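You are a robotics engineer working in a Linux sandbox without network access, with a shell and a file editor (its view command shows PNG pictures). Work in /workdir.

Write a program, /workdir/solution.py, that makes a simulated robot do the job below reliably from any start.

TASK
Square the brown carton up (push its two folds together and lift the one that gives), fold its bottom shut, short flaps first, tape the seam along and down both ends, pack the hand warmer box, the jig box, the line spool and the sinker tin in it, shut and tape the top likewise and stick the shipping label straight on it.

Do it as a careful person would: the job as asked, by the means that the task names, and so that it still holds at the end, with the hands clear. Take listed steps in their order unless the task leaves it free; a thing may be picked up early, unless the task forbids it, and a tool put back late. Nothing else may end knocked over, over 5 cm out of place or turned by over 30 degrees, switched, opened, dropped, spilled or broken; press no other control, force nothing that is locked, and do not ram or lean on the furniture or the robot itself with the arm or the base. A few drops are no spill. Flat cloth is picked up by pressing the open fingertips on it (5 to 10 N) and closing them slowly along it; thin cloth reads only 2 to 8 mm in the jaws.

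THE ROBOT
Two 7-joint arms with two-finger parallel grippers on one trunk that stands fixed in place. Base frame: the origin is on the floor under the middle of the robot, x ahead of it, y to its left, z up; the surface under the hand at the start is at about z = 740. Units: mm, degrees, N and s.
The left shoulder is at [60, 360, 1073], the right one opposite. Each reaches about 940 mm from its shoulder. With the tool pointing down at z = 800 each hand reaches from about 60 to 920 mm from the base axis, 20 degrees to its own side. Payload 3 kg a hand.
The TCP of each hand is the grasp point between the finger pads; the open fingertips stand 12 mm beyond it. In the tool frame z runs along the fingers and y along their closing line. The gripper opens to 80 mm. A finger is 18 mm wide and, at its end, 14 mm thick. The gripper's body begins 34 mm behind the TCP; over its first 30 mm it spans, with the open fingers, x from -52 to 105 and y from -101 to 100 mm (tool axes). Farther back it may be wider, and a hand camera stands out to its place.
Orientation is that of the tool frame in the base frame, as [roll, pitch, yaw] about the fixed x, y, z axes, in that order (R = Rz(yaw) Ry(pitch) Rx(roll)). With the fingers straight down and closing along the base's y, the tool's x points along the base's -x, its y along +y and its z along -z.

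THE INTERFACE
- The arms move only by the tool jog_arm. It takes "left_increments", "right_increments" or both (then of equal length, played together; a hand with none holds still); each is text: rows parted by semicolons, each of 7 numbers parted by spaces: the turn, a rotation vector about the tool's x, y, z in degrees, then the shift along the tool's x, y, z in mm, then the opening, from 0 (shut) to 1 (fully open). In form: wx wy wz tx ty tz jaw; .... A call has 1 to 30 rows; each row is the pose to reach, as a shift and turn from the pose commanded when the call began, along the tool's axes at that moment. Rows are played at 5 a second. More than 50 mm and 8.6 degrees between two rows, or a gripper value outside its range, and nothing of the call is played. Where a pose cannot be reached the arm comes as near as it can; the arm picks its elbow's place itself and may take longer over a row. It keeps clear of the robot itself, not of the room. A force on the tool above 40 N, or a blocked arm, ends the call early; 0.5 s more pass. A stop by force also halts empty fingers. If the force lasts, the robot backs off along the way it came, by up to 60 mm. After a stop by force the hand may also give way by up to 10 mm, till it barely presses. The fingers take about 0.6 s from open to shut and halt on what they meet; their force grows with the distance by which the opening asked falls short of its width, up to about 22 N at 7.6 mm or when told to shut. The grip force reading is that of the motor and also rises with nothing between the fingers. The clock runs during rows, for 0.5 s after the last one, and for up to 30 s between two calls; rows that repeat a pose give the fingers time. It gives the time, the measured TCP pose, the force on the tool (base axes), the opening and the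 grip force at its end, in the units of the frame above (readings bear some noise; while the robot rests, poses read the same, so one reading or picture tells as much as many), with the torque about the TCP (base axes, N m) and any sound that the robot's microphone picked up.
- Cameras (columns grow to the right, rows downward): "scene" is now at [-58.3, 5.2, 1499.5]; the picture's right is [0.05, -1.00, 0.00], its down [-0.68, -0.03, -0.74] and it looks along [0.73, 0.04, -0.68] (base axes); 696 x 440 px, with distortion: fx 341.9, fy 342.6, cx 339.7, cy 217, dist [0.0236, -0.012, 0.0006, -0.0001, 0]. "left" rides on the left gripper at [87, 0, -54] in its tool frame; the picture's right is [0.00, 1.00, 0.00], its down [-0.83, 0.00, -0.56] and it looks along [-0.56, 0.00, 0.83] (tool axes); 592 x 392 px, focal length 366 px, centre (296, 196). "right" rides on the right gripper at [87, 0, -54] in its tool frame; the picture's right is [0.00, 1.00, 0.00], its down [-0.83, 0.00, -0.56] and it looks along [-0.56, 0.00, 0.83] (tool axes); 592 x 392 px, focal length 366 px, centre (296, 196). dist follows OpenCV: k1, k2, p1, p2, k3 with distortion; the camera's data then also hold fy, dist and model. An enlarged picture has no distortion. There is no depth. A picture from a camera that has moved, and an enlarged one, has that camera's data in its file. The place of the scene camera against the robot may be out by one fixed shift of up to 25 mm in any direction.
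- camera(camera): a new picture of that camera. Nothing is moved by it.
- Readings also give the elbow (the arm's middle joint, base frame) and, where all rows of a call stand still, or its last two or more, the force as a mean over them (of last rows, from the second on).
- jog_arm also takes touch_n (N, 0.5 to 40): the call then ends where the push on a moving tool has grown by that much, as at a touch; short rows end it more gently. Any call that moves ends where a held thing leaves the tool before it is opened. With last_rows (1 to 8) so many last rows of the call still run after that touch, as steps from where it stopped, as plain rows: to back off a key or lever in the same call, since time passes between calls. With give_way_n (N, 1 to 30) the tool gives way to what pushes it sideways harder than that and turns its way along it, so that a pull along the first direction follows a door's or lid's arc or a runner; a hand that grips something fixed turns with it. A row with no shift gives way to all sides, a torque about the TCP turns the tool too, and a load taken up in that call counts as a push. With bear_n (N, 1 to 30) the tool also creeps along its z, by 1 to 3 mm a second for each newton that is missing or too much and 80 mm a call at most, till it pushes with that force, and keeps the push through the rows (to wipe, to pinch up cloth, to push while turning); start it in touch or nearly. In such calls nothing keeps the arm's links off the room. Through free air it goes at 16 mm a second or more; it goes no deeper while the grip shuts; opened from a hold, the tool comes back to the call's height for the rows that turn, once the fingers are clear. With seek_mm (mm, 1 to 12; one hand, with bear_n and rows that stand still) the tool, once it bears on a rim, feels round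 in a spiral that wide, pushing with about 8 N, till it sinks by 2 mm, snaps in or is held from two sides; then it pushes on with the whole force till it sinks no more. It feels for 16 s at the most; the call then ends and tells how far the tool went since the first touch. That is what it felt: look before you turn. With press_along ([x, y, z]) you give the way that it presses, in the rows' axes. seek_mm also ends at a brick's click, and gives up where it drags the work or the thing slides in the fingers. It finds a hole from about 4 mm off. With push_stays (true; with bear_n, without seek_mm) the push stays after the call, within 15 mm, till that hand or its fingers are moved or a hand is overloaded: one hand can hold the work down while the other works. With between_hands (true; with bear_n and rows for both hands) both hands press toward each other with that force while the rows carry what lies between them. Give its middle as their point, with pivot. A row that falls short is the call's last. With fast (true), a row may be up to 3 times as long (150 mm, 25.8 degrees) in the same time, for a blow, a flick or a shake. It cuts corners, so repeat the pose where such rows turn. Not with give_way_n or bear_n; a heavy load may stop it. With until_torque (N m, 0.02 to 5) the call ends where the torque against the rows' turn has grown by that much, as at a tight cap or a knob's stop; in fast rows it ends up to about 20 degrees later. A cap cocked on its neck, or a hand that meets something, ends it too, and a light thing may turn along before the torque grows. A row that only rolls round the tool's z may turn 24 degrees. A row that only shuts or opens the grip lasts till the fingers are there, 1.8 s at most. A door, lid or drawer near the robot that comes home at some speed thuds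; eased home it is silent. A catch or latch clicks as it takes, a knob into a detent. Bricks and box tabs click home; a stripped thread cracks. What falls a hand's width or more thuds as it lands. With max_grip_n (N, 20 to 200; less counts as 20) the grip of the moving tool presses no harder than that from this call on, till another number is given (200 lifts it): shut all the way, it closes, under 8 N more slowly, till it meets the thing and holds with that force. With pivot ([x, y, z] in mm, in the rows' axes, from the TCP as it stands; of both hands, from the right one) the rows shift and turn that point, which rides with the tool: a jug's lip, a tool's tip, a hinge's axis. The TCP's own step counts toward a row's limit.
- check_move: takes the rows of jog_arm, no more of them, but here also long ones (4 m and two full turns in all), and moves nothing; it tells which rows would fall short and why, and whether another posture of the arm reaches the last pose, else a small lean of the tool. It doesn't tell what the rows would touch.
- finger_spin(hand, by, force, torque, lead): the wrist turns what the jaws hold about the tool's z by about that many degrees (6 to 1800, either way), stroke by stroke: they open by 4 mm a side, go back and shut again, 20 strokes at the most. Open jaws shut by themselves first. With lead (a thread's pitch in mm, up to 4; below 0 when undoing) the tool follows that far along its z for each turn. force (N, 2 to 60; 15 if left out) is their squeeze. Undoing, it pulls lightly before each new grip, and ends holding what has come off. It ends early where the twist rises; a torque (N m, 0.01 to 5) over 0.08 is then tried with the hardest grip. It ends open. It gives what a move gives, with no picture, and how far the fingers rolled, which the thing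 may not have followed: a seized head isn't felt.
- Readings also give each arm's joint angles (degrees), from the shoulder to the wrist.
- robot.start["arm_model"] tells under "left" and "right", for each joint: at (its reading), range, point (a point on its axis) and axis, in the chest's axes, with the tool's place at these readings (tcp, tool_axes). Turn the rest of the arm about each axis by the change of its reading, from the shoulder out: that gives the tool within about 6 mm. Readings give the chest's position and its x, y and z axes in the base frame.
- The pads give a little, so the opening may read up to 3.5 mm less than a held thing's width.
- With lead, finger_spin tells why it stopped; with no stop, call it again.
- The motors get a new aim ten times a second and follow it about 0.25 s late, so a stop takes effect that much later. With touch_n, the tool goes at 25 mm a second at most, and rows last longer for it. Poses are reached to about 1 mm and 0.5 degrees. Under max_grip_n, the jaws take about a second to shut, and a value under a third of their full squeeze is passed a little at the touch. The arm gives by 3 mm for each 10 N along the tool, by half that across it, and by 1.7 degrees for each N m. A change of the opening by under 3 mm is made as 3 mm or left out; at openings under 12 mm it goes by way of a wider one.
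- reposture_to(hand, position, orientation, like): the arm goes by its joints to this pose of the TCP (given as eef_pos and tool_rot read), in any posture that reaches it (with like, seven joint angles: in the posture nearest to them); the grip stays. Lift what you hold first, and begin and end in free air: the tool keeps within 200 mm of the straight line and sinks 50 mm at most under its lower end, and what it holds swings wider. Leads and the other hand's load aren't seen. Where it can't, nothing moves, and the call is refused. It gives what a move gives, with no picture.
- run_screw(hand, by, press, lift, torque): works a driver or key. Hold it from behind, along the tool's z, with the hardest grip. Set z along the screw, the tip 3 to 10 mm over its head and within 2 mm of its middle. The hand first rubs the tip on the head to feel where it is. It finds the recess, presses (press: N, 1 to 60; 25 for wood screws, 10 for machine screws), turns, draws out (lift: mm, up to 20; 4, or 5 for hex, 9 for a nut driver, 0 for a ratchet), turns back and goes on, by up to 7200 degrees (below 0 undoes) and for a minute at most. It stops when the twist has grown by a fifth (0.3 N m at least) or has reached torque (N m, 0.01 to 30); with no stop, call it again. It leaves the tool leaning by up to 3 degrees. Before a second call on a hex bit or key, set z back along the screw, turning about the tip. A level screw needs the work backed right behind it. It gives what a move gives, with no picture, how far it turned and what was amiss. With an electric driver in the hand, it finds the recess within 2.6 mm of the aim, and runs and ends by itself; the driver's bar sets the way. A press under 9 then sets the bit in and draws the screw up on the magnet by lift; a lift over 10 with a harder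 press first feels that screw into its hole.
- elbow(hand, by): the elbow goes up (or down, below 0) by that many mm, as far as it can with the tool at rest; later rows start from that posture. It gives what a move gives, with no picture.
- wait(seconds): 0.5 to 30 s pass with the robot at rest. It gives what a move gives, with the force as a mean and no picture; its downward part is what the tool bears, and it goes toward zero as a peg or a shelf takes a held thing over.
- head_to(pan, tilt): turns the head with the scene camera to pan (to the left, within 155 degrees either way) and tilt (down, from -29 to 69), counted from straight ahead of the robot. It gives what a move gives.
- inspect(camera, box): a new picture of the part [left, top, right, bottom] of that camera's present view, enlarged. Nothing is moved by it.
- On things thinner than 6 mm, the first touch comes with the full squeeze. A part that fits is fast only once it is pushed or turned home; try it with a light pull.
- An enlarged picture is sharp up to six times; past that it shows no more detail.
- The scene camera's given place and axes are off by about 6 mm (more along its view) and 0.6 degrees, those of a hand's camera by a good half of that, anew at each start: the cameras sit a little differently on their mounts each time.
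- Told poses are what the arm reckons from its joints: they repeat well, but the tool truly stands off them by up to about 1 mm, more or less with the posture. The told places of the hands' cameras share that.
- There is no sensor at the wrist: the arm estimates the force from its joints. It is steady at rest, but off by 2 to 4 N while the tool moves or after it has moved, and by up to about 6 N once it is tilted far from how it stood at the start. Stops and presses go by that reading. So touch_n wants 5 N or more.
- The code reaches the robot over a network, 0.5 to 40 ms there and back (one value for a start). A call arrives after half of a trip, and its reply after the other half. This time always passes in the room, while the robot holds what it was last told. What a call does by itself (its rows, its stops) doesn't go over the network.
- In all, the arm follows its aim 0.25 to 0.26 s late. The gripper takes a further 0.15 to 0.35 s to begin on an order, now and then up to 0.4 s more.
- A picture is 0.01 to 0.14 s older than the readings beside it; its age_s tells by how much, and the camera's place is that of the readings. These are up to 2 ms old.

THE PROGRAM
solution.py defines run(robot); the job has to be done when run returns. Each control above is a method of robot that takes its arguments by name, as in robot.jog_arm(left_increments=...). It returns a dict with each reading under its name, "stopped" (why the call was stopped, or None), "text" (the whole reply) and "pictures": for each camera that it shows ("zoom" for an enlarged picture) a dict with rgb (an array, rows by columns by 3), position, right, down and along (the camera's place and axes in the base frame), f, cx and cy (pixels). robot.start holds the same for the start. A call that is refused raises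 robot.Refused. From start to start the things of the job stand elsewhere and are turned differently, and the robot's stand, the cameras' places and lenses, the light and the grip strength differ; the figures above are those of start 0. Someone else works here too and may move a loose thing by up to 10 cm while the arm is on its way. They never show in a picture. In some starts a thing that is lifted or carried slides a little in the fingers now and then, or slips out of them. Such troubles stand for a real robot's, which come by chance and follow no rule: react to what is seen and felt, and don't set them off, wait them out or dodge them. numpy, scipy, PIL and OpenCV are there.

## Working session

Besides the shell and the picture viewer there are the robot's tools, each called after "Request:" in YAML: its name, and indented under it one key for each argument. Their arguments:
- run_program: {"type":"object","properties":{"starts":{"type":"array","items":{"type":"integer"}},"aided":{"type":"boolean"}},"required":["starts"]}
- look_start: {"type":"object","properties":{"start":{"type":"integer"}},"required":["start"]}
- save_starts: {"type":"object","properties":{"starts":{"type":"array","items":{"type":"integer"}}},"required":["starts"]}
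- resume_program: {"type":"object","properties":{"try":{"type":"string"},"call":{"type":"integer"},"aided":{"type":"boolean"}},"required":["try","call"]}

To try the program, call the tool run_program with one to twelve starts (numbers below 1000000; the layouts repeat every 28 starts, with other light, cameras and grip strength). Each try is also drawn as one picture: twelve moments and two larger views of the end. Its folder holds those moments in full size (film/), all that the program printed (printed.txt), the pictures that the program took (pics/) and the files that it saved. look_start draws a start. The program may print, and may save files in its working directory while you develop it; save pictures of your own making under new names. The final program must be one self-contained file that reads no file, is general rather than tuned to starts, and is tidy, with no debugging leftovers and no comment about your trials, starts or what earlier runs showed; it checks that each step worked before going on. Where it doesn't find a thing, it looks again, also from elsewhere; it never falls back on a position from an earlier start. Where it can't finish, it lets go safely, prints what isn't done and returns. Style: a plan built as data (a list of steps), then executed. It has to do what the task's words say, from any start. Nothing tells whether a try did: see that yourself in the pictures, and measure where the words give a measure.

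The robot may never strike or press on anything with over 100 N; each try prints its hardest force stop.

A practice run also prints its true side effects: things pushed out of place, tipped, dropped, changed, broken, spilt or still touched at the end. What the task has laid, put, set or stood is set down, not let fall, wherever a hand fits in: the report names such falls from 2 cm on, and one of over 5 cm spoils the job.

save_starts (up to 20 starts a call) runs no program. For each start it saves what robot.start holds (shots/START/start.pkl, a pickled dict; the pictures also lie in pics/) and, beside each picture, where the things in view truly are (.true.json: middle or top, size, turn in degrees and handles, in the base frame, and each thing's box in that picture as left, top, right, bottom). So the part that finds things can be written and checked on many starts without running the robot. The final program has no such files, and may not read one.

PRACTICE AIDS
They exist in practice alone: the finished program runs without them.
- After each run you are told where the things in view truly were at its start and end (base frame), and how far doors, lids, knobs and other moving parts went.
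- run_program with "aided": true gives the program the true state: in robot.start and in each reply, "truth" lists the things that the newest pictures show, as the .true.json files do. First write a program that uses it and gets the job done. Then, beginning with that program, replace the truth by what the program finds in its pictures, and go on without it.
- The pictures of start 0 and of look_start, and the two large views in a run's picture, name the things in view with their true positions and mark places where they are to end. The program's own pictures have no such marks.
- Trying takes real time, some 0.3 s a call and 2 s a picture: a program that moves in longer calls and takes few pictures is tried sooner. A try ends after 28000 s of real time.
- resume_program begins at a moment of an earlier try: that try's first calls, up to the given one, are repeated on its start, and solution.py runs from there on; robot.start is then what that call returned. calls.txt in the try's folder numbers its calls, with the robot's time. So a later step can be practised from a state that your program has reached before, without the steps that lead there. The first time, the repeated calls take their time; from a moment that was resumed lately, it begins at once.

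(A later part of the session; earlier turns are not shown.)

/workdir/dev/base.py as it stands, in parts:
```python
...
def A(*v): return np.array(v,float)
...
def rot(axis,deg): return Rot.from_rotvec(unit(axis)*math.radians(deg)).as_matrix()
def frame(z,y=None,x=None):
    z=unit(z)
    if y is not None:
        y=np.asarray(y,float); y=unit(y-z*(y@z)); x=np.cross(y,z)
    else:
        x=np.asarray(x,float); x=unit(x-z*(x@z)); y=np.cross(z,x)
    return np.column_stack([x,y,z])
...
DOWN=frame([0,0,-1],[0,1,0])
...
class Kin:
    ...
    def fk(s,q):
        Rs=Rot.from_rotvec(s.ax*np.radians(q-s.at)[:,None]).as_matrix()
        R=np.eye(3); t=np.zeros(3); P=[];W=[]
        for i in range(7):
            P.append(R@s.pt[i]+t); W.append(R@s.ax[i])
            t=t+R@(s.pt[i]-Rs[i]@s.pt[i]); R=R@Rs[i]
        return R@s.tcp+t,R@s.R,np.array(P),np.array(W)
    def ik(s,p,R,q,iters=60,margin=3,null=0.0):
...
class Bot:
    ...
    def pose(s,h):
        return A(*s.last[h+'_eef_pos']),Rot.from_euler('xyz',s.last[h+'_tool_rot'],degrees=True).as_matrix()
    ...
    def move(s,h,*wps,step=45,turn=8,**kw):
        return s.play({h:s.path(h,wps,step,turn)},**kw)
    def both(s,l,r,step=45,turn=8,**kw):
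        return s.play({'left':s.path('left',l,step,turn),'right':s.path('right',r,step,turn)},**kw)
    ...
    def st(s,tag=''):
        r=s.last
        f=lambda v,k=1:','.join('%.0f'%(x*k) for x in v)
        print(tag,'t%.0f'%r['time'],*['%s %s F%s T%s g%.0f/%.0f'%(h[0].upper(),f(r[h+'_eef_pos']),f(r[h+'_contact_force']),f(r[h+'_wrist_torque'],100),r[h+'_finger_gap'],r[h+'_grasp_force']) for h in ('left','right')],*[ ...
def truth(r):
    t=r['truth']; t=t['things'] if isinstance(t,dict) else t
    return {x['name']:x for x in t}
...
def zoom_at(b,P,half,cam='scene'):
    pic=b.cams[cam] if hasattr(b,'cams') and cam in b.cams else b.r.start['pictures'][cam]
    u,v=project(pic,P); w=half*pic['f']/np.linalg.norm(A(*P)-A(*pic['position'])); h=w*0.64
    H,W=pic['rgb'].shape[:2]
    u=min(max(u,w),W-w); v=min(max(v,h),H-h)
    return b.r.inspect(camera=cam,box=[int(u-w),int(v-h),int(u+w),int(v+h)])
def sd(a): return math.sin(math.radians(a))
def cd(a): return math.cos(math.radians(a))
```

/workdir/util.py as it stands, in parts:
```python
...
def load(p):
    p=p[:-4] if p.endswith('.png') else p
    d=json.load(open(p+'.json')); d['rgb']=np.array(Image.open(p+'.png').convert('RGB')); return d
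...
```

Request:
run_program:
  starts: [18]
  aided: true

```text
start 18: the program ran to its end; ended at 104 s after 98 calls; force stops 2, the hardest at 46 N; side effects: none; picture: runs/012_start18/film.png
truly, at the start (base frame, mm): brown carton middle [577.0, -214.0, 742.0], turned -88.0 degrees; hand warmer box middle [748.0, 114.0, 757.0], turned -139.0 degrees; brown carton inside top [532.0, -216.0, 818.0], turned -88.0 degrees; jig box middle [548.0, 1.0, 753.0], turned -70.0 degrees; line spool middle [508.0, 196.0, 752.0], turned -27.0 degrees; sinker tin middle [584.0, 105.0, 754.0], turned -165.0 degrees; shipping label middle [770.0, -32.0, 815.0], turned -81.0 degrees; brown carton back wall middle [582.0, -364.0, 751.0], turned to 178.0 degrees (shut 90.0, open 0.0); brown carton back bottom flap middle [494.0, -367.0, 751.0], turned to 0.0 degrees (shut 90.0, open 0.0); brown carton back top flap middle [671.0, -361.0, 751.0], turned to 0.0 degrees (shut 90.0, open 0.0); brown carton left wall middle [576.0, -189.0, 748.0], turned to 2.0 degrees (shut 90.0, open 0.0); brown carton front bottom flap middle [488.0, -218.0, 742.0], turned to 0.0 degrees (shut 90.0, open 0.0); brown carton left bottom flap middle [491.0, -192.0, 748.0], turned to 0.0 degrees (shut 90.0, open 0.0); brown carton front top flap middle [666.0, -211.0, 742.0], turned to 0.0 degrees (shut 90.0, open 0.0); brown carton left top flap middle [661.0, -186.0, 748.0], turned to 0.0 degrees (shut 90.0, open 0.0); blue tape gun middle [661.0, -571.0, 769.0], turned 15.0 degrees
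truly, at the end (base frame, mm): brown carton middle [581.0, -150.0, 742.0], turned -88.0 degrees; hand warmer box middle [748.0, 114.0, 757.0], turned -139.0 degrees; brown carton inside top [537.0, -151.0, 818.0], turned -88.0 degrees; jig box middle [546.0, 1.0, 753.0], turned -72.0 degrees; line spool middle [508.0, 196.0, 752.0], turned -27.0 degrees; sinker tin middle [584.0, 105.0, 754.0], turned -165.0 degrees; shipping label middle [770.0, -32.0, 815.0], turned -81.0 degrees; brown carton left wall middle [581.0, -125.0, 748.0], turned to 2.0 degrees (shut 90.0, open 0.0); brown carton back wall middle [585.0, -300.0, 751.0], turned to 178.0 degrees (shut 90.0, open 0.0); brown carton left bottom flap middle [496.0, -127.0, 748.0], turned to 0.0 degrees (shut 90.0, open 0.0); brown carton right bottom flap middle [501.0, -328.0, 744.0], turned to -0.0 degrees (shut 90.0, open 0.0); brown carton left top flap middle [666.0, -123.0, 748.0], turned to 0.0 degrees (shut 90.0, open 0.0); brown carton back bottom flap middle [497.0, -303.0, 751.0], turned to 0.0 degrees (shut 90.0, open 0.0); brown carton right top flap middle [671.0, -323.0, 744.0], turned to -0.0 degrees (shut 90.0, open 0.0); brown carton front bottom flap middle [493.0, -153.0, 742.0], turned to 0.1 degrees (shut 90.0, open 0.0); brown carton front top flap middle [670.0, -148.0, 742.0], turned to 0.0 degrees (shut 90.0, open 0.0)
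truly, parts that move: brown carton back wall turns from 90 (shut) to 0 (open) degrees: 178 at the start, 167.7 to 178 on the way, 178 at the end; brown carton back bottom flap turns from 90 (shut) to 0 (open) degrees: 0 at the start, 0 to 0 on the way, 0 at the end; brown carton back top flap turns from 90 (shut) to 0 (open) degrees: 0 at the start, 0 to 0 on the way, 0 at the end; brown carton left wall turns from 90 (shut) to 0 (open) degrees: 2 at the start, 2 to 12.3 on the way, 2 at the end; brown carton front bottom flap turns from 90 (shut) to 0 (open) degrees: 0 at the start, 0 to 0.1 on the way, 0.1 at the end; brown carton left bottom flap turns from 90 (shut) to 0 (open) degrees: 0 at the start, 0 to 0 on the way, 0 at the end; brown carton front top flap turns from 90 (shut) to 0 (open) degrees: 0 at the start, 0 to 0 on the way, 0 at the end; brown carton left top flap turns from 90 (shut) to 0 (open) degrees: 0 at the start, 0 to 0 on the way, 0 at the end
STOP 3 stopped in row 4 (left hand): the force on the tool passed its limit at 40 N (the readings
(12, 4, 10, 8.7) th0 2.0 adv 12.7 [(8, 2.0), (13, 9.1)]
(12, 4, 10, 7) th0 2.0 adv 9.1 [(8, 2.0), (14, 2.1), (19, 2.1), (26, 2.1)]
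(12, 4, 10, 5) th0 2.0 adv 10.8 [(6, 2.0), (12, 2.0), (16, 2.0), (23, 2.0)]
(12, 4, 10, 10) th0 2.0 adv 10.2 [(7, 2.1), (14, 2.1), (17, 12.3)]
(8, 2.7, 10, 7) th0 2.0 adv 12.8 [(5, 2.0), (11, 2.0), (16, 12.3)]
(16, 5.2, 10, 7) th0 2.0 adv 14.4 [(8, 2.0), (14, 2.0), (19, 2.0), (23, 12.3)]
(0, 0.5, 10, 7) th0 2.0 adv 14.2 [(8, 2.0), (14, 2.0), (18, 2.1), (23, 2.1)]
STOP 93 stopped in row 4 (left hand): the force on the tool passed its limit at 46 N (the readings
(12, 4, 20, 7) th0 2.0 adv 18.0 [(1, 2.0)]
```

```bash
cd /workdir; python3 - <<'E'
s=open('dev/base.py').read()
s+='''
def gun_truth(r):
    T=truth(r)
    return {k:v for k,v in T['blue tape gun'].items() if k not in ('name','box')} if 'blue tape gun' in T else None
ROLLER=A(141.5,-50.5,0)
def gunR(phi,n,t):
    """gun axes for surface normal n (into the surface) and travel t"""
    x=n*cd(phi)+t*sd(phi); z=np.cross(t,n)
    return np.column_stack([x,np.cross(z,x),z])
'''
open('dev/base.py','w').write(s)
E
cat > dev/b1.py <<'E'
def run(robot):
    b=Bot(robot); robot=b.r
    g=A(661,-571,769); Rg=rot(Z,15)
    tilt=30
    Tg=A(-50,-16,0); Rt=frame([sd(tilt),0,-cd(tilt)],y=Y)   # tool in gun frame
    def tool(o,R): return o+R@Tg,R@Rt
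    def at_roller(p,R): return tool(p-R@ROLLER,R)
    def peek(tag,half=200):
        p,R=b.pose('right'); r=zoom_at(b,p+R@Rt.T@A(90,0,0),half); b.st(tag); print('   ',gun_truth(r),'exp',(p-R@Rt.T@Tg).round(),b.last['right_joint angles'])
    p,R=tool(g,Rg)
    b.both([([500,300,1000],)],[(p+Z*80,R,0.6)]); b.move('right',(p,),step=15)
    b.move('right',(None,None,0),(None,),(None,),(None,),(None,))
    peek('grip')
    b.move('right',(p+Z*100,),step=15); peek('lift')
    b.last=robot.wait(seconds=5); peek('wait')
    b.move('right',(p+Z*250,))
    R0=gunR(0,-Z,Y)
    b.move('right',at_roller(A(577,-420,830),R0)); peek('vert')
    # left hand holds the carton
    b.move('left',([577,-140,850],DOWN,0)); b.move('left',([577,-140,770],),step=20); b.move('left',([577,-140,750],),touch_n=8,step=5); b.move('left',(b.cmd['left'][0]-Z*5,))
    b.move('right',at_roller(A(577,-420,780),R0),step=15)
    b.move('right',at_roller(A(577,-420,750),R0),touch_n=6,step=5)
    b.move('right',(b.cmd['right'][0]-Z*3,)); peek('press',120)
    b.move('right',(b.cmd['right'][0]+Y*40,),step=8); peek('drawn',120)
    b.move('right',(b.cmd['right'][0]+Y*40,),step=8); peek('drawn',120)
    b.move('right',(b.cmd['right'][0]+Y*10+Z*20,),step=8); peek('up',120)
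E
cat dev/base.py dev/b1.py > solution.py
```

```text
(no output)
```

Request:
run_program:
  starts: [18]
  aided: true

```text
start 18: the program ran to its end; ended at 33 s after 25 calls; force stops 0; side effects: parcel left is still touched; parcel gun is still touched; picture: runs/013_start18/film.png
truly, at the start (base frame, mm): brown carton middle [577.0, -214.0, 742.0], turned -88.0 degrees; hand warmer box middle [748.0, 114.0, 757.0], turned -139.0 degrees; brown carton inside top [532.0, -216.0, 818.0], turned -88.0 degrees; jig box middle [548.0, 1.0, 753.0], turned -70.0 degrees; line spool middle [508.0, 196.0, 752.0], turned -27.0 degrees; sinker tin middle [584.0, 105.0, 754.0], turned -165.0 degrees; shipping label middle [770.0, -32.0, 815.0], turned -81.0 degrees; brown carton back wall middle [582.0, -364.0, 751.0], turned to 178.0 degrees (shut 90.0, open 0.0); brown carton back bottom flap middle [494.0, -367.0, 751.0], turned to 0.0 degrees (shut 90.0, open 0.0); brown carton back top flap middle [671.0, -361.0, 751.0], turned to 0.0 degrees (shut 90.0, open 0.0); brown carton left wall middle [576.0, -189.0, 748.0], turned to 2.0 degrees (shut 90.0, open 0.0); brown carton front bottom flap middle [488.0, -218.0, 742.0], turned to 0.0 degrees (shut 90.0, open 0.0); brown carton left bottom flap middle [491.0, -192.0, 748.0], turned to 0.0 degrees (shut 90.0, open 0.0); brown carton front top flap middle [666.0, -211.0, 742.0], turned to 0.0 degrees (shut 90.0, open 0.0); brown carton left top flap middle [661.0, -186.0, 748.0], turned to 0.0 degrees (shut 90.0, open 0.0); blue tape gun middle [661.0, -571.0, 769.0], turned 15.0 degrees
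truly, at the end (base frame, mm): brown carton middle [577.0, -215.0, 742.0], turned -88.0 degrees; hand warmer box middle [748.0, 114.0, 757.0], turned -139.0 degrees; brown carton inside top [533.0, -216.0, 818.0], turned -88.0 degrees; jig box middle [548.0, 1.0, 753.0], turned -70.0 degrees; line spool middle [508.0, 196.0, 752.0], turned -27.0 degrees; sinker tin middle [584.0, 105.0, 754.0], turned -165.0 degrees; shipping label middle [770.0, -32.0, 815.0], turned -81.0 degrees; brown carton left wall middle [576.0, -190.0, 748.0], turned to 2.0 degrees (shut 90.0, open 0.0); blue tape gun middle [576.0, -448.0, 980.0], turned 91.0 degrees; brown carton left top flap middle [661.0, -187.0, 748.0], turned to 0.0 degrees (shut 90.0, open 0.0); brown carton left bottom flap middle [492.0, -193.0, 748.0], turned to 0.0 degrees (shut 90.0, open 0.0); brown carton front top flap middle [666.0, -212.0, 742.0], turned to 0.0 degrees (shut 90.0, open 0.0); brown carton front bottom flap middle [489.0, -218.0, 742.0], turned to 0.0 degrees (shut 90.0, open 0.0); brown carton back wall middle [583.0, -365.0, 751.0], turned to 178.0 degrees (shut 90.0, open 0.0); brown carton back top flap middle [672.0, -361.0, 751.0], turned to 0.0 degrees (shut 90.0, open 0.0); brown carton back bottom flap middle [494.0, -368.0, 751.0], turned to 0.0 degrees (shut 90.0, open 0.0)
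truly, parts that move: brown carton back wall turns from 90 (shut) to 0 (open) degrees: 178 at the start, 178 to 178 on the way, 178 at the end; brown carton back bottom flap turns from 90 (shut) to 0 (open) degrees: 0 at the start, 0 to 0 on the way, 0 at the end; brown carton back top flap turns from 90 (shut) to 0 (open) degrees: 0 at the start, 0 to 0 on the way, 0 at the end; brown carton left wall turns from 90 (shut) to 0 (open) degrees: 2 at the start, 2 to 2 on the way, 2 at the end; brown carton front bottom flap turns from 90 (shut) to 0 (open) degrees: 0 at the start, 0 to 0 on the way, 0 at the end; brown carton left bottom flap turns from 90 (shut) to 0 (open) degrees: 0 at the start, 0 to 0 on the way, 0 at the end; brown carton front top flap turns from 90 (shut) to 0 (open) degrees: 0 at the start, 0 to 0 on the way, 0 at the end; brown carton left top flap turns from 90 (shut) to 0 (open) degrees: 0 at the start, 0 to 0 on the way, 0 at the end
 10.3, 124.7, 60.2, 16.1, -94.5]
wait t14 L 500,300,1000 F-0,1,2 T-6,-1,-7 g80/0 R 616,-599,869 F1,-1,-5 T-5,36,5 g22/45
    {'centre': [667.0, -566.0, 868.0], 'size': [307.0, 125.0, 58.0], 'yaw': 15.0, 'tilt': 0, 'foot_top_z': [839.0, 898.0], 'handles': [[581.0, -608.0, 868.0]]} exp [ 661. -571.  869.] [-31.8, 23.3, 10.2, 124.7, 60.2, 16.1, -94.5]
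SHORT right [ 577. -454. 1022.] [ 583. -477. 1022.] 26.6 [-94.4, 9.8, 81.0, 155.8, 0.1, -33.4, -169.7] 
vert t21 L 500,300,999 F0,2,2 T-20,15,-8 g80/0 R 583,-477,1022 F1,-1,-5 T12,-10,-4 g22/45
    {'centre': [578.0, -473.0, 962.0], 'size': [307.0, 125.0, 58.0], 'yaw': 87.0, 'tilt': 85, 'foot_top_z': [795.0, 1129.0], 'handles': [[582.0, -488.0, 1056.0]]} exp [ 579. -475.  970.] [-94.4, 9.8, 81.0, 155.8, 0.1, -33.4, -169.7]
SHORT right [ 577. -454.  972.] [ 583. -476. 1021.] 26.0 [-94.9, 9.3, 81.4, 155.8, -0.7, -32.8, -169.4] 
SHORT right [ 577. -454.  942.] [ 582. -476. 1021.] 25.3 [-96.0, 10.7, 83.0, 155.8, 1.4, -32.8, -172.7] 
press t29 L 578,-141,760 F-3,3,12 T-21,3,-4 g0/34 R 582,-476,1019 F1,-2,-7 T17,-21,13 g22/45
    {'centre': [576.0, -474.0, 959.0], 'size': [307.0, 125.0, 58.0], 'yaw': 90.0, 'tilt': 85, 'foot_top_z': [792.0, 1126.0], 'handles': [[582.0, -487.0, 1053.0]]} exp [ 577. -475.  966.] [-94.3, 11.0, 81.5, 155.9, 1.9, -33.2, -173.3]
SHORT right [ 582. -436. 1018.] [ 582. -476. 1019.] 0.1 [-94.3, 11.0, 81.5, 155.9, 1.9, -33.2, -173.3] 
drawn t30 L 578,-141,760 F-3,3,11 T-21,1,-3 g0/35 R 582,-476,1019 F1,-2,-7 T17,-20,14 g22/45
    {'centre': [577.0, -474.0, 959.0], 'size': [307.0, 125.0, 58.0], 'yaw': 90.0, 'tilt': 85, 'foot_top_z': [792.0, 1126.0], 'handles': [[582.0, -487.0, 1053.0]]} exp [ 577. -476.  967.] [-94.3, 11.0, 81.5, 155.9, 1.9, -33.2, -173.3]
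SHORT right [ 582. -436. 1019.] [ 582. -460. 1021.] 0.5 [-93.4, 5.3, 81.0, 156.5, -3.1, -32.7, -164.2] 
drawn t32 L 578,-141,760 F-1,2,10 T-23,-1,1 g0/35 R 582,-460,1021 F1,-1,-6 T10,-16,6 g22/45
    {'centre': [576.0, -458.0, 961.0], 'size': [307.0, 125.0, 58.0], 'yaw': 91.0, 'tilt': 84, 'foot_top_z': [794.0, 1128.0], 'handles': [[582.0, -471.0, 1055.0]]} exp [ 576. -459.  968.] [-93.4, 5.3, 81.0, 156.5, -3.1, -32.7, -164.2]
up t33 L 578,-141,760 F-1,1,10 T-26,0,-1 g0/35 R 582,-451,1040 F0,-1,-5 T16,-12,3 g22/45
    {'centre': [576.0, -448.0, 980.0], 'size': [307.0, 125.0, 58.0], 'yaw': 91.0, 'tilt': 84, 'foot_top_z': [813.0, 1147.0], 'handles': [[582.0, -462.0, 1074.0]]} exp [ 577. -449.  988.] [-124.0, 7.3, 114.7, 156.7, 3.3, -29.3, -168.8]
```

```bash
cd /workdir; cat > ksearch.py <<'E'
from util import *
import pickle,itertools
st=pickle.load(open('shots/0/start.pkl','rb'))
K={h:Kin(st,h) for h in ('left','right')}
def sols(h,p,R,swivels=(-60,-40,-20,0,20,40,60)):
    """closed-ish form: numeric from several seeds"""
    k=K[h]; out=[]
    return out
def margin(h,q):
    r=K[h].rng; return np.minimum(q-r[:,0],r[:,1]-q)
def track(h,poses,q):
    m=99;qs=[]
    for p,R in poses:
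        q,e=K[h].ik(p,R,q,null=0.5,iters=25,margin=0.5)
        if e>3: return -e,qs
        mm=margin(h,q); mm[3]=min(q[3]-30,174-q[3]); m=min(m,mm.min()); qs.append(q)
    return m,qs
def tape_path(C,t,H,tilt,flip,gx=-50):
    Tg=A(gx,-16,0); Rt=frame([sd(tilt),0,-cd(tilt)],y=Y*flip)
    out=[]
    for s,z,psi in [(-116,H-50,35),(-116,H+12,30),(-50,H+12,0),(30,H+12,-35),(116,H+12,-55),(116,H-50,-60),(130,H-50,-30)]:
        R=gunR(psi,-Z,t); o=C+t*s+Z*z-R@ROLLER
        out.append((o+R@Tg,R@Rt))
    return out
if __name__=='__main__':
  for tilt,flip in [(0,1),(0,-1),(22,1),(22,-1),(40,1)]:
    print('tilt',tilt,'flip',flip)
    for C in [A(580,-100,740),A(650,-100,740),A(580,-200,740),A(650,-200,740)]:
        row=[]
        for a in (90,112,135,157,180,202):
            t=rot(Z,a)@X; ms=[]
            for H in (105,181):
                P=tape_path(C,t,H,tilt,flip); best=-999
                for q0 in ([4,-7,5,125,0,62,9],[0,0,0,100,-70,60,-90],[0,0,0,100,-70,60,80],[-20,0,0,100,70,60,0]):
                    q,e=K['right'].ik(*P[2],q0,null=0.5)
                    if e>3: continue
                    m=min(track('right',P[2:],q)[0],track('right',P[2::-1],q)[0]); best=max(best,m)
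                ms.append(best)
            row.append('%d:%4.0f/%4.0f'%(a,*ms))
        print('  ',C[:2],'  '.join(row))
E
time python3 ksearch.py
```

```text
tilt 0 flip 1
   [ 580. -100.] 90: -11/ -42  112:-999/-999  135:  -7/  -7  157:   8/   7  180:   5/   3  202:-102/ -43
   [ 650. -100.] 90: -18/ -46  112:-999/-999  135: -19/ -69  157:  17/  16  180:-172/ -43  202:-168/-165
   [ 580. -200.] 90:-999/-999  112: -62/ -28  135: -28/ -52  157:   3/   2  180:   5/   3  202: -89/ -71
   [ 650. -200.] 90:-999/-999  112: -58/ -57  135: -28/ -23  157:   9/   7  180: -84/ -68  202:-141/-155
tilt 0 flip -1
   [ 580. -100.] 90:-999/ -63  112:-999/-999  135: -15/  -7  157: -36/ -13  180:   2/   1  202: -41/ -37
   [ 650. -100.] 90:-999/-999  112:-999/-999  135: -95/ -64  157: -23/   2  180:-131/ -50  202:-189/-157
   [ 580. -200.] 90:-999/-999  112:-107/ -28  135: -73/ -53  157: -32/ -20  180:   1/ -83  202: -68/ -24
   [ 650. -200.] 90:-999/-999  112: -81/ -66  135: -46/ -32  157:   3/   4  180: -54/ -29  202:-219/-154
tilt 22 flip 1
   [ 580. -100.] 90: -18/   4  112:   1/  18  135: -17/   5  157: -36/ -38  180: -21/ -60  202: -92/-144
   [ 650. -100.] 90: -40/   6  112:  12/  24  135: -25/   3  157: -42/ -49  180:-116/-100  202:-173/-207
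   [ 580. -200.] 90:  -5/  14  112:  10/  20  135: -35/   1  157: -26/ -27  180: -55/ -57  202:-116/ -93
   [ 650. -200.] 90: -49/ -55  112:-216/  15  135: -14/ -14  157:   2/   3  180: -85/ -92  202:-165/-168
tilt 22 flip -1
   [ 580. -100.] 90:-153/ -48  112: -47/  14  135: -17/   2  157: -36/ -38  180: -21/ -41  202:-128/-139
   [ 650. -100.] 90: -14/ -34  112:   9/  20  135: -25/   3  157: -38/ -42  180:-144/ -78  202:-223/-181
   [ 580. -200.] 90: -78/   6  112:  10/  19  135: -35/   1  157: -29/ -45  180: -55/ -57  202: -87/ -70
   [ 650. -200.] 90: -26/ -39  112:   3/  13  135: -14/ -14  157: -27/ -64  180: -80/-132  202:-162/-166
tilt 40 flip 1
   [ 580. -100.] 90:  24/   3  112:   4/  29  135: -15/   4  157:   0/   8  180: -96/ -48  202:-131/-149
   [ 650. -100.] 90:  26/   3  112: -37/  26  135:  14/   7  157: -14/ -23  180:-123/-148  202:-227/-242
   [ 580. -200.] 90:  10/  28  112: -19/  20  135:  13/  13  157: -18/   3  180: -67/ -76  202:-123/-117
   [ 650. -200.] 90:  10/   2  112: -33/  18  135:   9/   7  157: -39/ -35  180:-158/-142  202:-203/-187
real	0m23.119s
user	0m23.175s
sys	0m0.068s
```

```bash
cd /workdir; python3 - <<'E'
from util import *
import pickle
np.set_printoptions(precision=1,suppress=True)
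for s in (0,5):
  st=pickle.load(open(f'shots/{s}/start.pkl','rb'))
  for h in ('left','right'):
    k=Kin(st,h)
    p,R,P,W=k.fk(A(0,0,0,0,0,0,0)); print(s,h,p,R.round(2).tolist()); print(np.hstack([P,W*10]))
E
```

```text
0 left [ -28.   359.9 1979.7] [[1.0, 0.0, -0.0], [-0.0, 1.0, 0.0], [0.0, -0.0, 1.0]]
[[  60.   359.9 1072.9    0.     0.   -10. ]
 [  60.   359.9 1072.9    0.    10.     0. ]
 [  60.   359.9 1388.9    0.     0.   -10. ]
 [ 142.5  359.9 1388.9    0.    10.     0. ]
 [  60.   359.9 1772.8    0.    -0.   -10. ]
 [  60.   359.9 1772.8    0.    10.     0. ]
 [ -28.   359.9 1879.7    0.    -0.   -10. ]]
0 right [ -28.  -360.1 1979.9] [[1.0, -0.0, 0.0], [0.0, 1.0, -0.0], [-0.0, 0.0, 1.0]]
[[  60.  -360.1 1072.9    0.     0.    10. ]
 [  60.  -360.1 1072.9    0.    10.     0. ]
 [  60.  -360.1 1388.9    0.     0.    10. ]
 [ 142.5 -360.1 1388.9   -0.    10.     0. ]
 [  60.  -360.1 1772.9    0.    -0.    10. ]
 [  60.  -360.1 1772.9   -0.    10.     0. ]
 [ -28.  -360.1 1879.9    0.    -0.    10. ]]
5 left [ -27.9  360.  1979.9] [[1.0, 0.0, 0.0], [-0.0, 1.0, -0.0], [-0.0, 0.0, 1.0]]
[[  60.   360.  1072.9    0.     0.   -10. ]
 [  60.   360.  1072.9   -0.    10.     0. ]
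 [  60.   360.  1388.9   -0.    -0.   -10. ]
 [ 142.5  359.9 1388.9    0.    10.     0. ]
 [  60.1  359.9 1773.    -0.     0.   -10. ]
 [  60.1  359.9 1773.     0.    10.     0. ]
 [ -27.9  360.  1879.9   -0.     0.   -10. ]]
5 right [ -28.  -359.9 1979.9] [[1.0, -0.0, 0.0], [0.0, 1.0, 0.0], [-0.0, -0.0, 1.0]]
[[  60.  -360.  1072.9    0.     0.    10. ]
 [  60.  -360.  1072.9   -0.    10.     0. ]
 [  60.  -360.  1388.9    0.     0.    10. ]
 [ 142.5 -360.  1388.9   -0.    10.    -0. ]
 [  59.9 -359.9 1772.9   -0.     0.    10. ]
 [  59.9 -359.9 1772.9    0.    10.    -0. ]
 [ -28.  -359.9 1879.9    0.     0.    10. ]]
```

```bash
cd /workdir; cat >> dev/base.py <<'E'
LIM=np.array([[-164,164],[-99,99],[-164,164],[6,174],[-164,164],[-33,179],[-209,119]],float)
def _r(axis,a):
    return Rot.from_rotvec(np.outer(a,axis)).as_matrix()
def postures(h,p,R,stepq=2):
    """all joint solutions (degrees), their margin and elbow swivel"""
    side=1 if h=='right' else -1
    S=A(60,-360*side,1073)
    q7=np.radians(np.arange(-209,119.1,stepq))*side
    R6=R@_r(Z,-q7); d=p-R6@A(-88,0,207)-S
    a,b=math.hypot(82.5,316),math.hypot(82.5,384)
    c=((d*d).sum(1)-a*a-b*b)/(2*a*b); ok=np.abs(c)<1
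    q7,R6,d,c=q7[ok],R6[ok],d[ok],c[ok]
    q4=np.arccos(c)+math.atan2(82.5,316)+math.atan2(82.5,384)
    vx=82.5*np.cos(q4)-316*np.sin(q4)-82.5; vz=82.5*np.sin(q4)+316*np.cos(q4)+384
    v6=np.einsum('nji,nj->ni',R6,d); s5=-v6[:,1]/vx; ok=np.abs(s5)<1
    if not ok.any(): return np.zeros((0,7)),np.zeros(0),np.zeros(0)
    two=lambda v:np.concatenate([v[ok],v[ok]])
    q5=np.arcsin(s5[ok]); q5=np.r_[q5,np.pi-q5]
    q7,R6,d,q4,vx,vz,v6=map(two,(q7,R6,d,q4,vx,vz,v6))
    q6=np.arctan2(vx*np.cos(q5),vz)-np.arctan2(v6[:,0],v6[:,2])
    R3=R6@_r(Y,-q6)@_r(Z,-q5)@_r(Y,-q4)
    q2=np.arccos(np.clip(R3[:,2,2],-1,1)); q1=np.arctan2(R3[:,1,2],R3[:,0,2]); q3=np.arctan2(R3[:,2,1],-R3[:,2,0])
    back=np.abs(q1)>np.pi/2
    q1=q1+np.pi*back; q3=q3+np.pi*back; q2=np.where(back,-q2,q2)
    w=lambda v:(v+np.pi)%(2*np.pi)-np.pi
    q=np.degrees(np.column_stack([w(q1)*side,q2,w(q3)*side,q4,w(q5)*side,w(q6),q7*side]))
    m=np.minimum(q-LIM[:,0],LIM[:,1]-q); m[:,3]=np.minimum(m[:,3],q[:,3]-27)
    u=d/np.linalg.norm(d,axis=1)[:,None]; e=R3@A(82.5,0,316); e-=u*(e*u).sum(1)[:,None]
    up=Z-u*u[:,2:]; sw=np.degrees(np.arctan2((np.cross(up,e)*u).sum(1),(up*e).sum(1)))*side
    return q,m.min(1),sw
def comfort(h,p,R,maxsw=55):
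    q,m,sw=postures(h,p,R)
    if not len(q): return -99,None,0
    sc=np.minimum(m,(maxsw+25-np.abs(sw))*0.7)-0.02*np.abs(sw); i=sc.argmax()
    return sc[i],q[i],sw[i]
def best_track(h,poses,maxsw=55,jump=28):
    """max-min margin path through the solutions"""
    prev=None; hist=[]
    for p,R in poses:
        q,m,sw=postures(h,p,R,2)
        if not len(q): return -99,[]
        sc=np.minimum(m,(maxsw+25-np.abs(sw))*0.7)
        k=sc>-15
        if not k.any(): return -50,[]
        q,sc,sw=q[k],sc[k],sw[k]
        if prev is None: val=sc; src=None
        else:
            D=np.abs(q[:,None,3:]-prev[0][None,:,3:]).max(2); D=np.maximum(D,np.abs(sw[:,None]-prev[2][None]))
            V=np.where(D<jump,prev[1][None]-0.002*D,-40); src=V.argmax(1); val=np.minimum(V.max(1),sc)
        prev=(q,val,sw); hist.append((q,sw,src))
    i=prev[1].argmax(); best=prev[1][i]; out=[]
    for q,sw,src in hist[::-1]:
        out.append(np.r_[q[i],sw[i]])
        if src is not None: i=src[i]
    return best,np.array(out[::-1])
E
cat > ksearch.py <<'E'
from util import *
import pickle,itertools
def tape_path(C,t,H,tilt,flip,gx=-50,psis=(30,25,0,-30,-50,-55,-30)):
    Tg=A(gx,-16,0); Rt=frame([sd(tilt),0,-cd(tilt)],y=Y*flip)
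    out=[]
    key=np.array([(-116,H-50),(-116,H+12),(-50,H+12),(30,H+12),(116,H+12),(116,H-50),(130,H-50)]); key=np.column_stack([key,psis])
    for u in np.linspace(0,6,19):
        s,z,psi=[np.interp(u,range(7),key[:,i]) for i in range(3)]
        R=gunR(psi,-Z,t); o=C+t*s+Z*z-R@ROLLER
        out.append((o+R@Tg,R@Rt))
    return out
if __name__=='__main__':
  st=pickle.load(open('shots/0/start.pkl','rb'))
  for h in ('left','right'):
    k=Kin(st,h); q=A(20,10,-30,100,40,50,-60); p,R,_,_=k.fk(q); Q,m,sw=postures(h,p,R,1); i=np.abs(Q-q).max(1).argmin(); print(Q[i].round(1),sw[i])
  for tilt,flip,gx in [(0,1,-45),(0,-1,-45),(22,1,-45),(22,-1,-45),(45,-1,-130)]:
    print('tilt',tilt,'flip',flip)
    for C in [A(580,-100,740),A(650,-100,740),A(580,-200,740),A(650,-200,740)]:
        row=[]
        for a in (90,105,120,135,150,165,180):
            t=rot(Z,a)@X
            row.append('%d:%3.0f/%3.0f'%(a,*[best_track('right',tape_path(C,t,H,tilt,flip,gx))[0] for H in (105,181)]))
        print('  ',C[:2],'  '.join(row))
E
time python3 ksearch.py
```

```text
[ 20.  10. -30. 100.  40.  50. -60.] -5.536168660732349
[ 19.9  10.  -29.9 100.   40.   50.  -60. ] -5.525739677778984
tilt 0 flip 1
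   [ 580. -100.] 90: -3/-10  105:-10/-11  120:-11/-14  135: -6/-13  150:  7/  1  165: 13/ 13  180:  7/  5
   [ 650. -100.] 90: -5/-11  105:-11/-12  120:-10/-13  135: -5/-40  150: 14/ 10  165: 22/ 20  180:-99/-99
   [ 580. -200.] 90: -8/ -9  105:-11/-14  120: -8/-11  135: -1/-12  150: 10/  9  165:  2/  1  180:  7/  5
   [ 650. -200.] 90: -9/-10  105:-11/-40  120: -8/-11  135:  2/ -4  150: 19/ 18  165: 13/ 11  180:-99/-99
tilt 0 flip -1
   [ 580. -100.] 90:-13/-12  105:-12/-11  120:-11/-14  135:-11/-40  150:-11/ -8  165:  4/  3  180:  5/  4
   [ 650. -100.] 90:-40/-13  105:-11/-12  120:-11/-13  135:-11/-40  150: -5/  1  165: 10/ 12  180:-99/-99
   [ 580. -200.] 90:-15/ -9  105:-11/-14  120:-11/-11  135:-10/-13  150: -3/ -1  165: -2/ -4  180:  5/  3
   [ 650. -200.] 90:-40/-10  105:-12/-40  120:-11/-13  135:-11/-12  150:  4/  9  165:  8/  7  180:-99/-99
tilt 22 flip 1
   [ 580. -100.] 90: -6/  4  105: -0/  7  120:  8/ 18  135: -1/  2  150:-40/ -6  165: -0/ -0  180:  9/  7
   [ 650. -100.] 90: -4/  6  105:  2/  9  120: 14/ 11  135: -6/ -0  150:-40/ -6  165:-99/-99  180:-99/-99
   [ 580. -200.] 90: -3/  5  105:  6/ 11  120:  9/  7  135:-10/ -4  150:-40/ -9  165:  4/  3  180: -6/ -9
   [ 650. -200.] 90: -1/  6  105:  6/ 12  120:  1/  4  135:-14/ -5  150: -7/ -5  165:-99/-99  180:-99/-99
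tilt 22 flip -1
   [ 580. -100.] 90: -3/  2  105: -0/  6  120:  8/ 18  135: -1/  5  150:-40/  3  165: -9/ -0  180: -2/ -1
   [ 650. -100.] 90: -3/  3  105:  2/  8  120: 14/ 10  135: -0/  6  150:-13/ -4  165:-99/-99  180:-99/-99
   [ 580. -200.] 90: -3/  5  105:  6/ 11  120:  9/  6  135: -1/  5  150:-40/ -9  165: -7/ -5  180: -7/ -9
   [ 650. -200.] 90: -1/  6  105:  6/ 12  120:  1/  6  135: -6/  4  150:-13/ -5  165:-99/-99  180:-99/-99
tilt 45 flip -1
   [ 580. -100.] 90: 21/ 19  105: 34/ 40  120: 38/ 43  135: 35/ 37  150: 24/ 23  165:-99/-99  180:-99/-99
   [ 650. -100.] 90:-99/-99  105: 40/ 50  120: 42/ 50  135: 37/ 41  150:-99/-99  165:-99/-99  180:-99/-99
   [ 580. -200.] 90: 28/ 33  105: 32/ 37  120: 32/ 36  135: 22/ 23  150: 12/  8  165:-99/-99  180:-99/-99
   [ 650. -200.] 90: 38/ 43  105: 40/ 47  120: 39/ 44  135: 29/ 31  150:-99/-99  165:-99/-99  180:-99/-99
real	0m7.884s
user	0m7.724s
sys	0m0.328s
```

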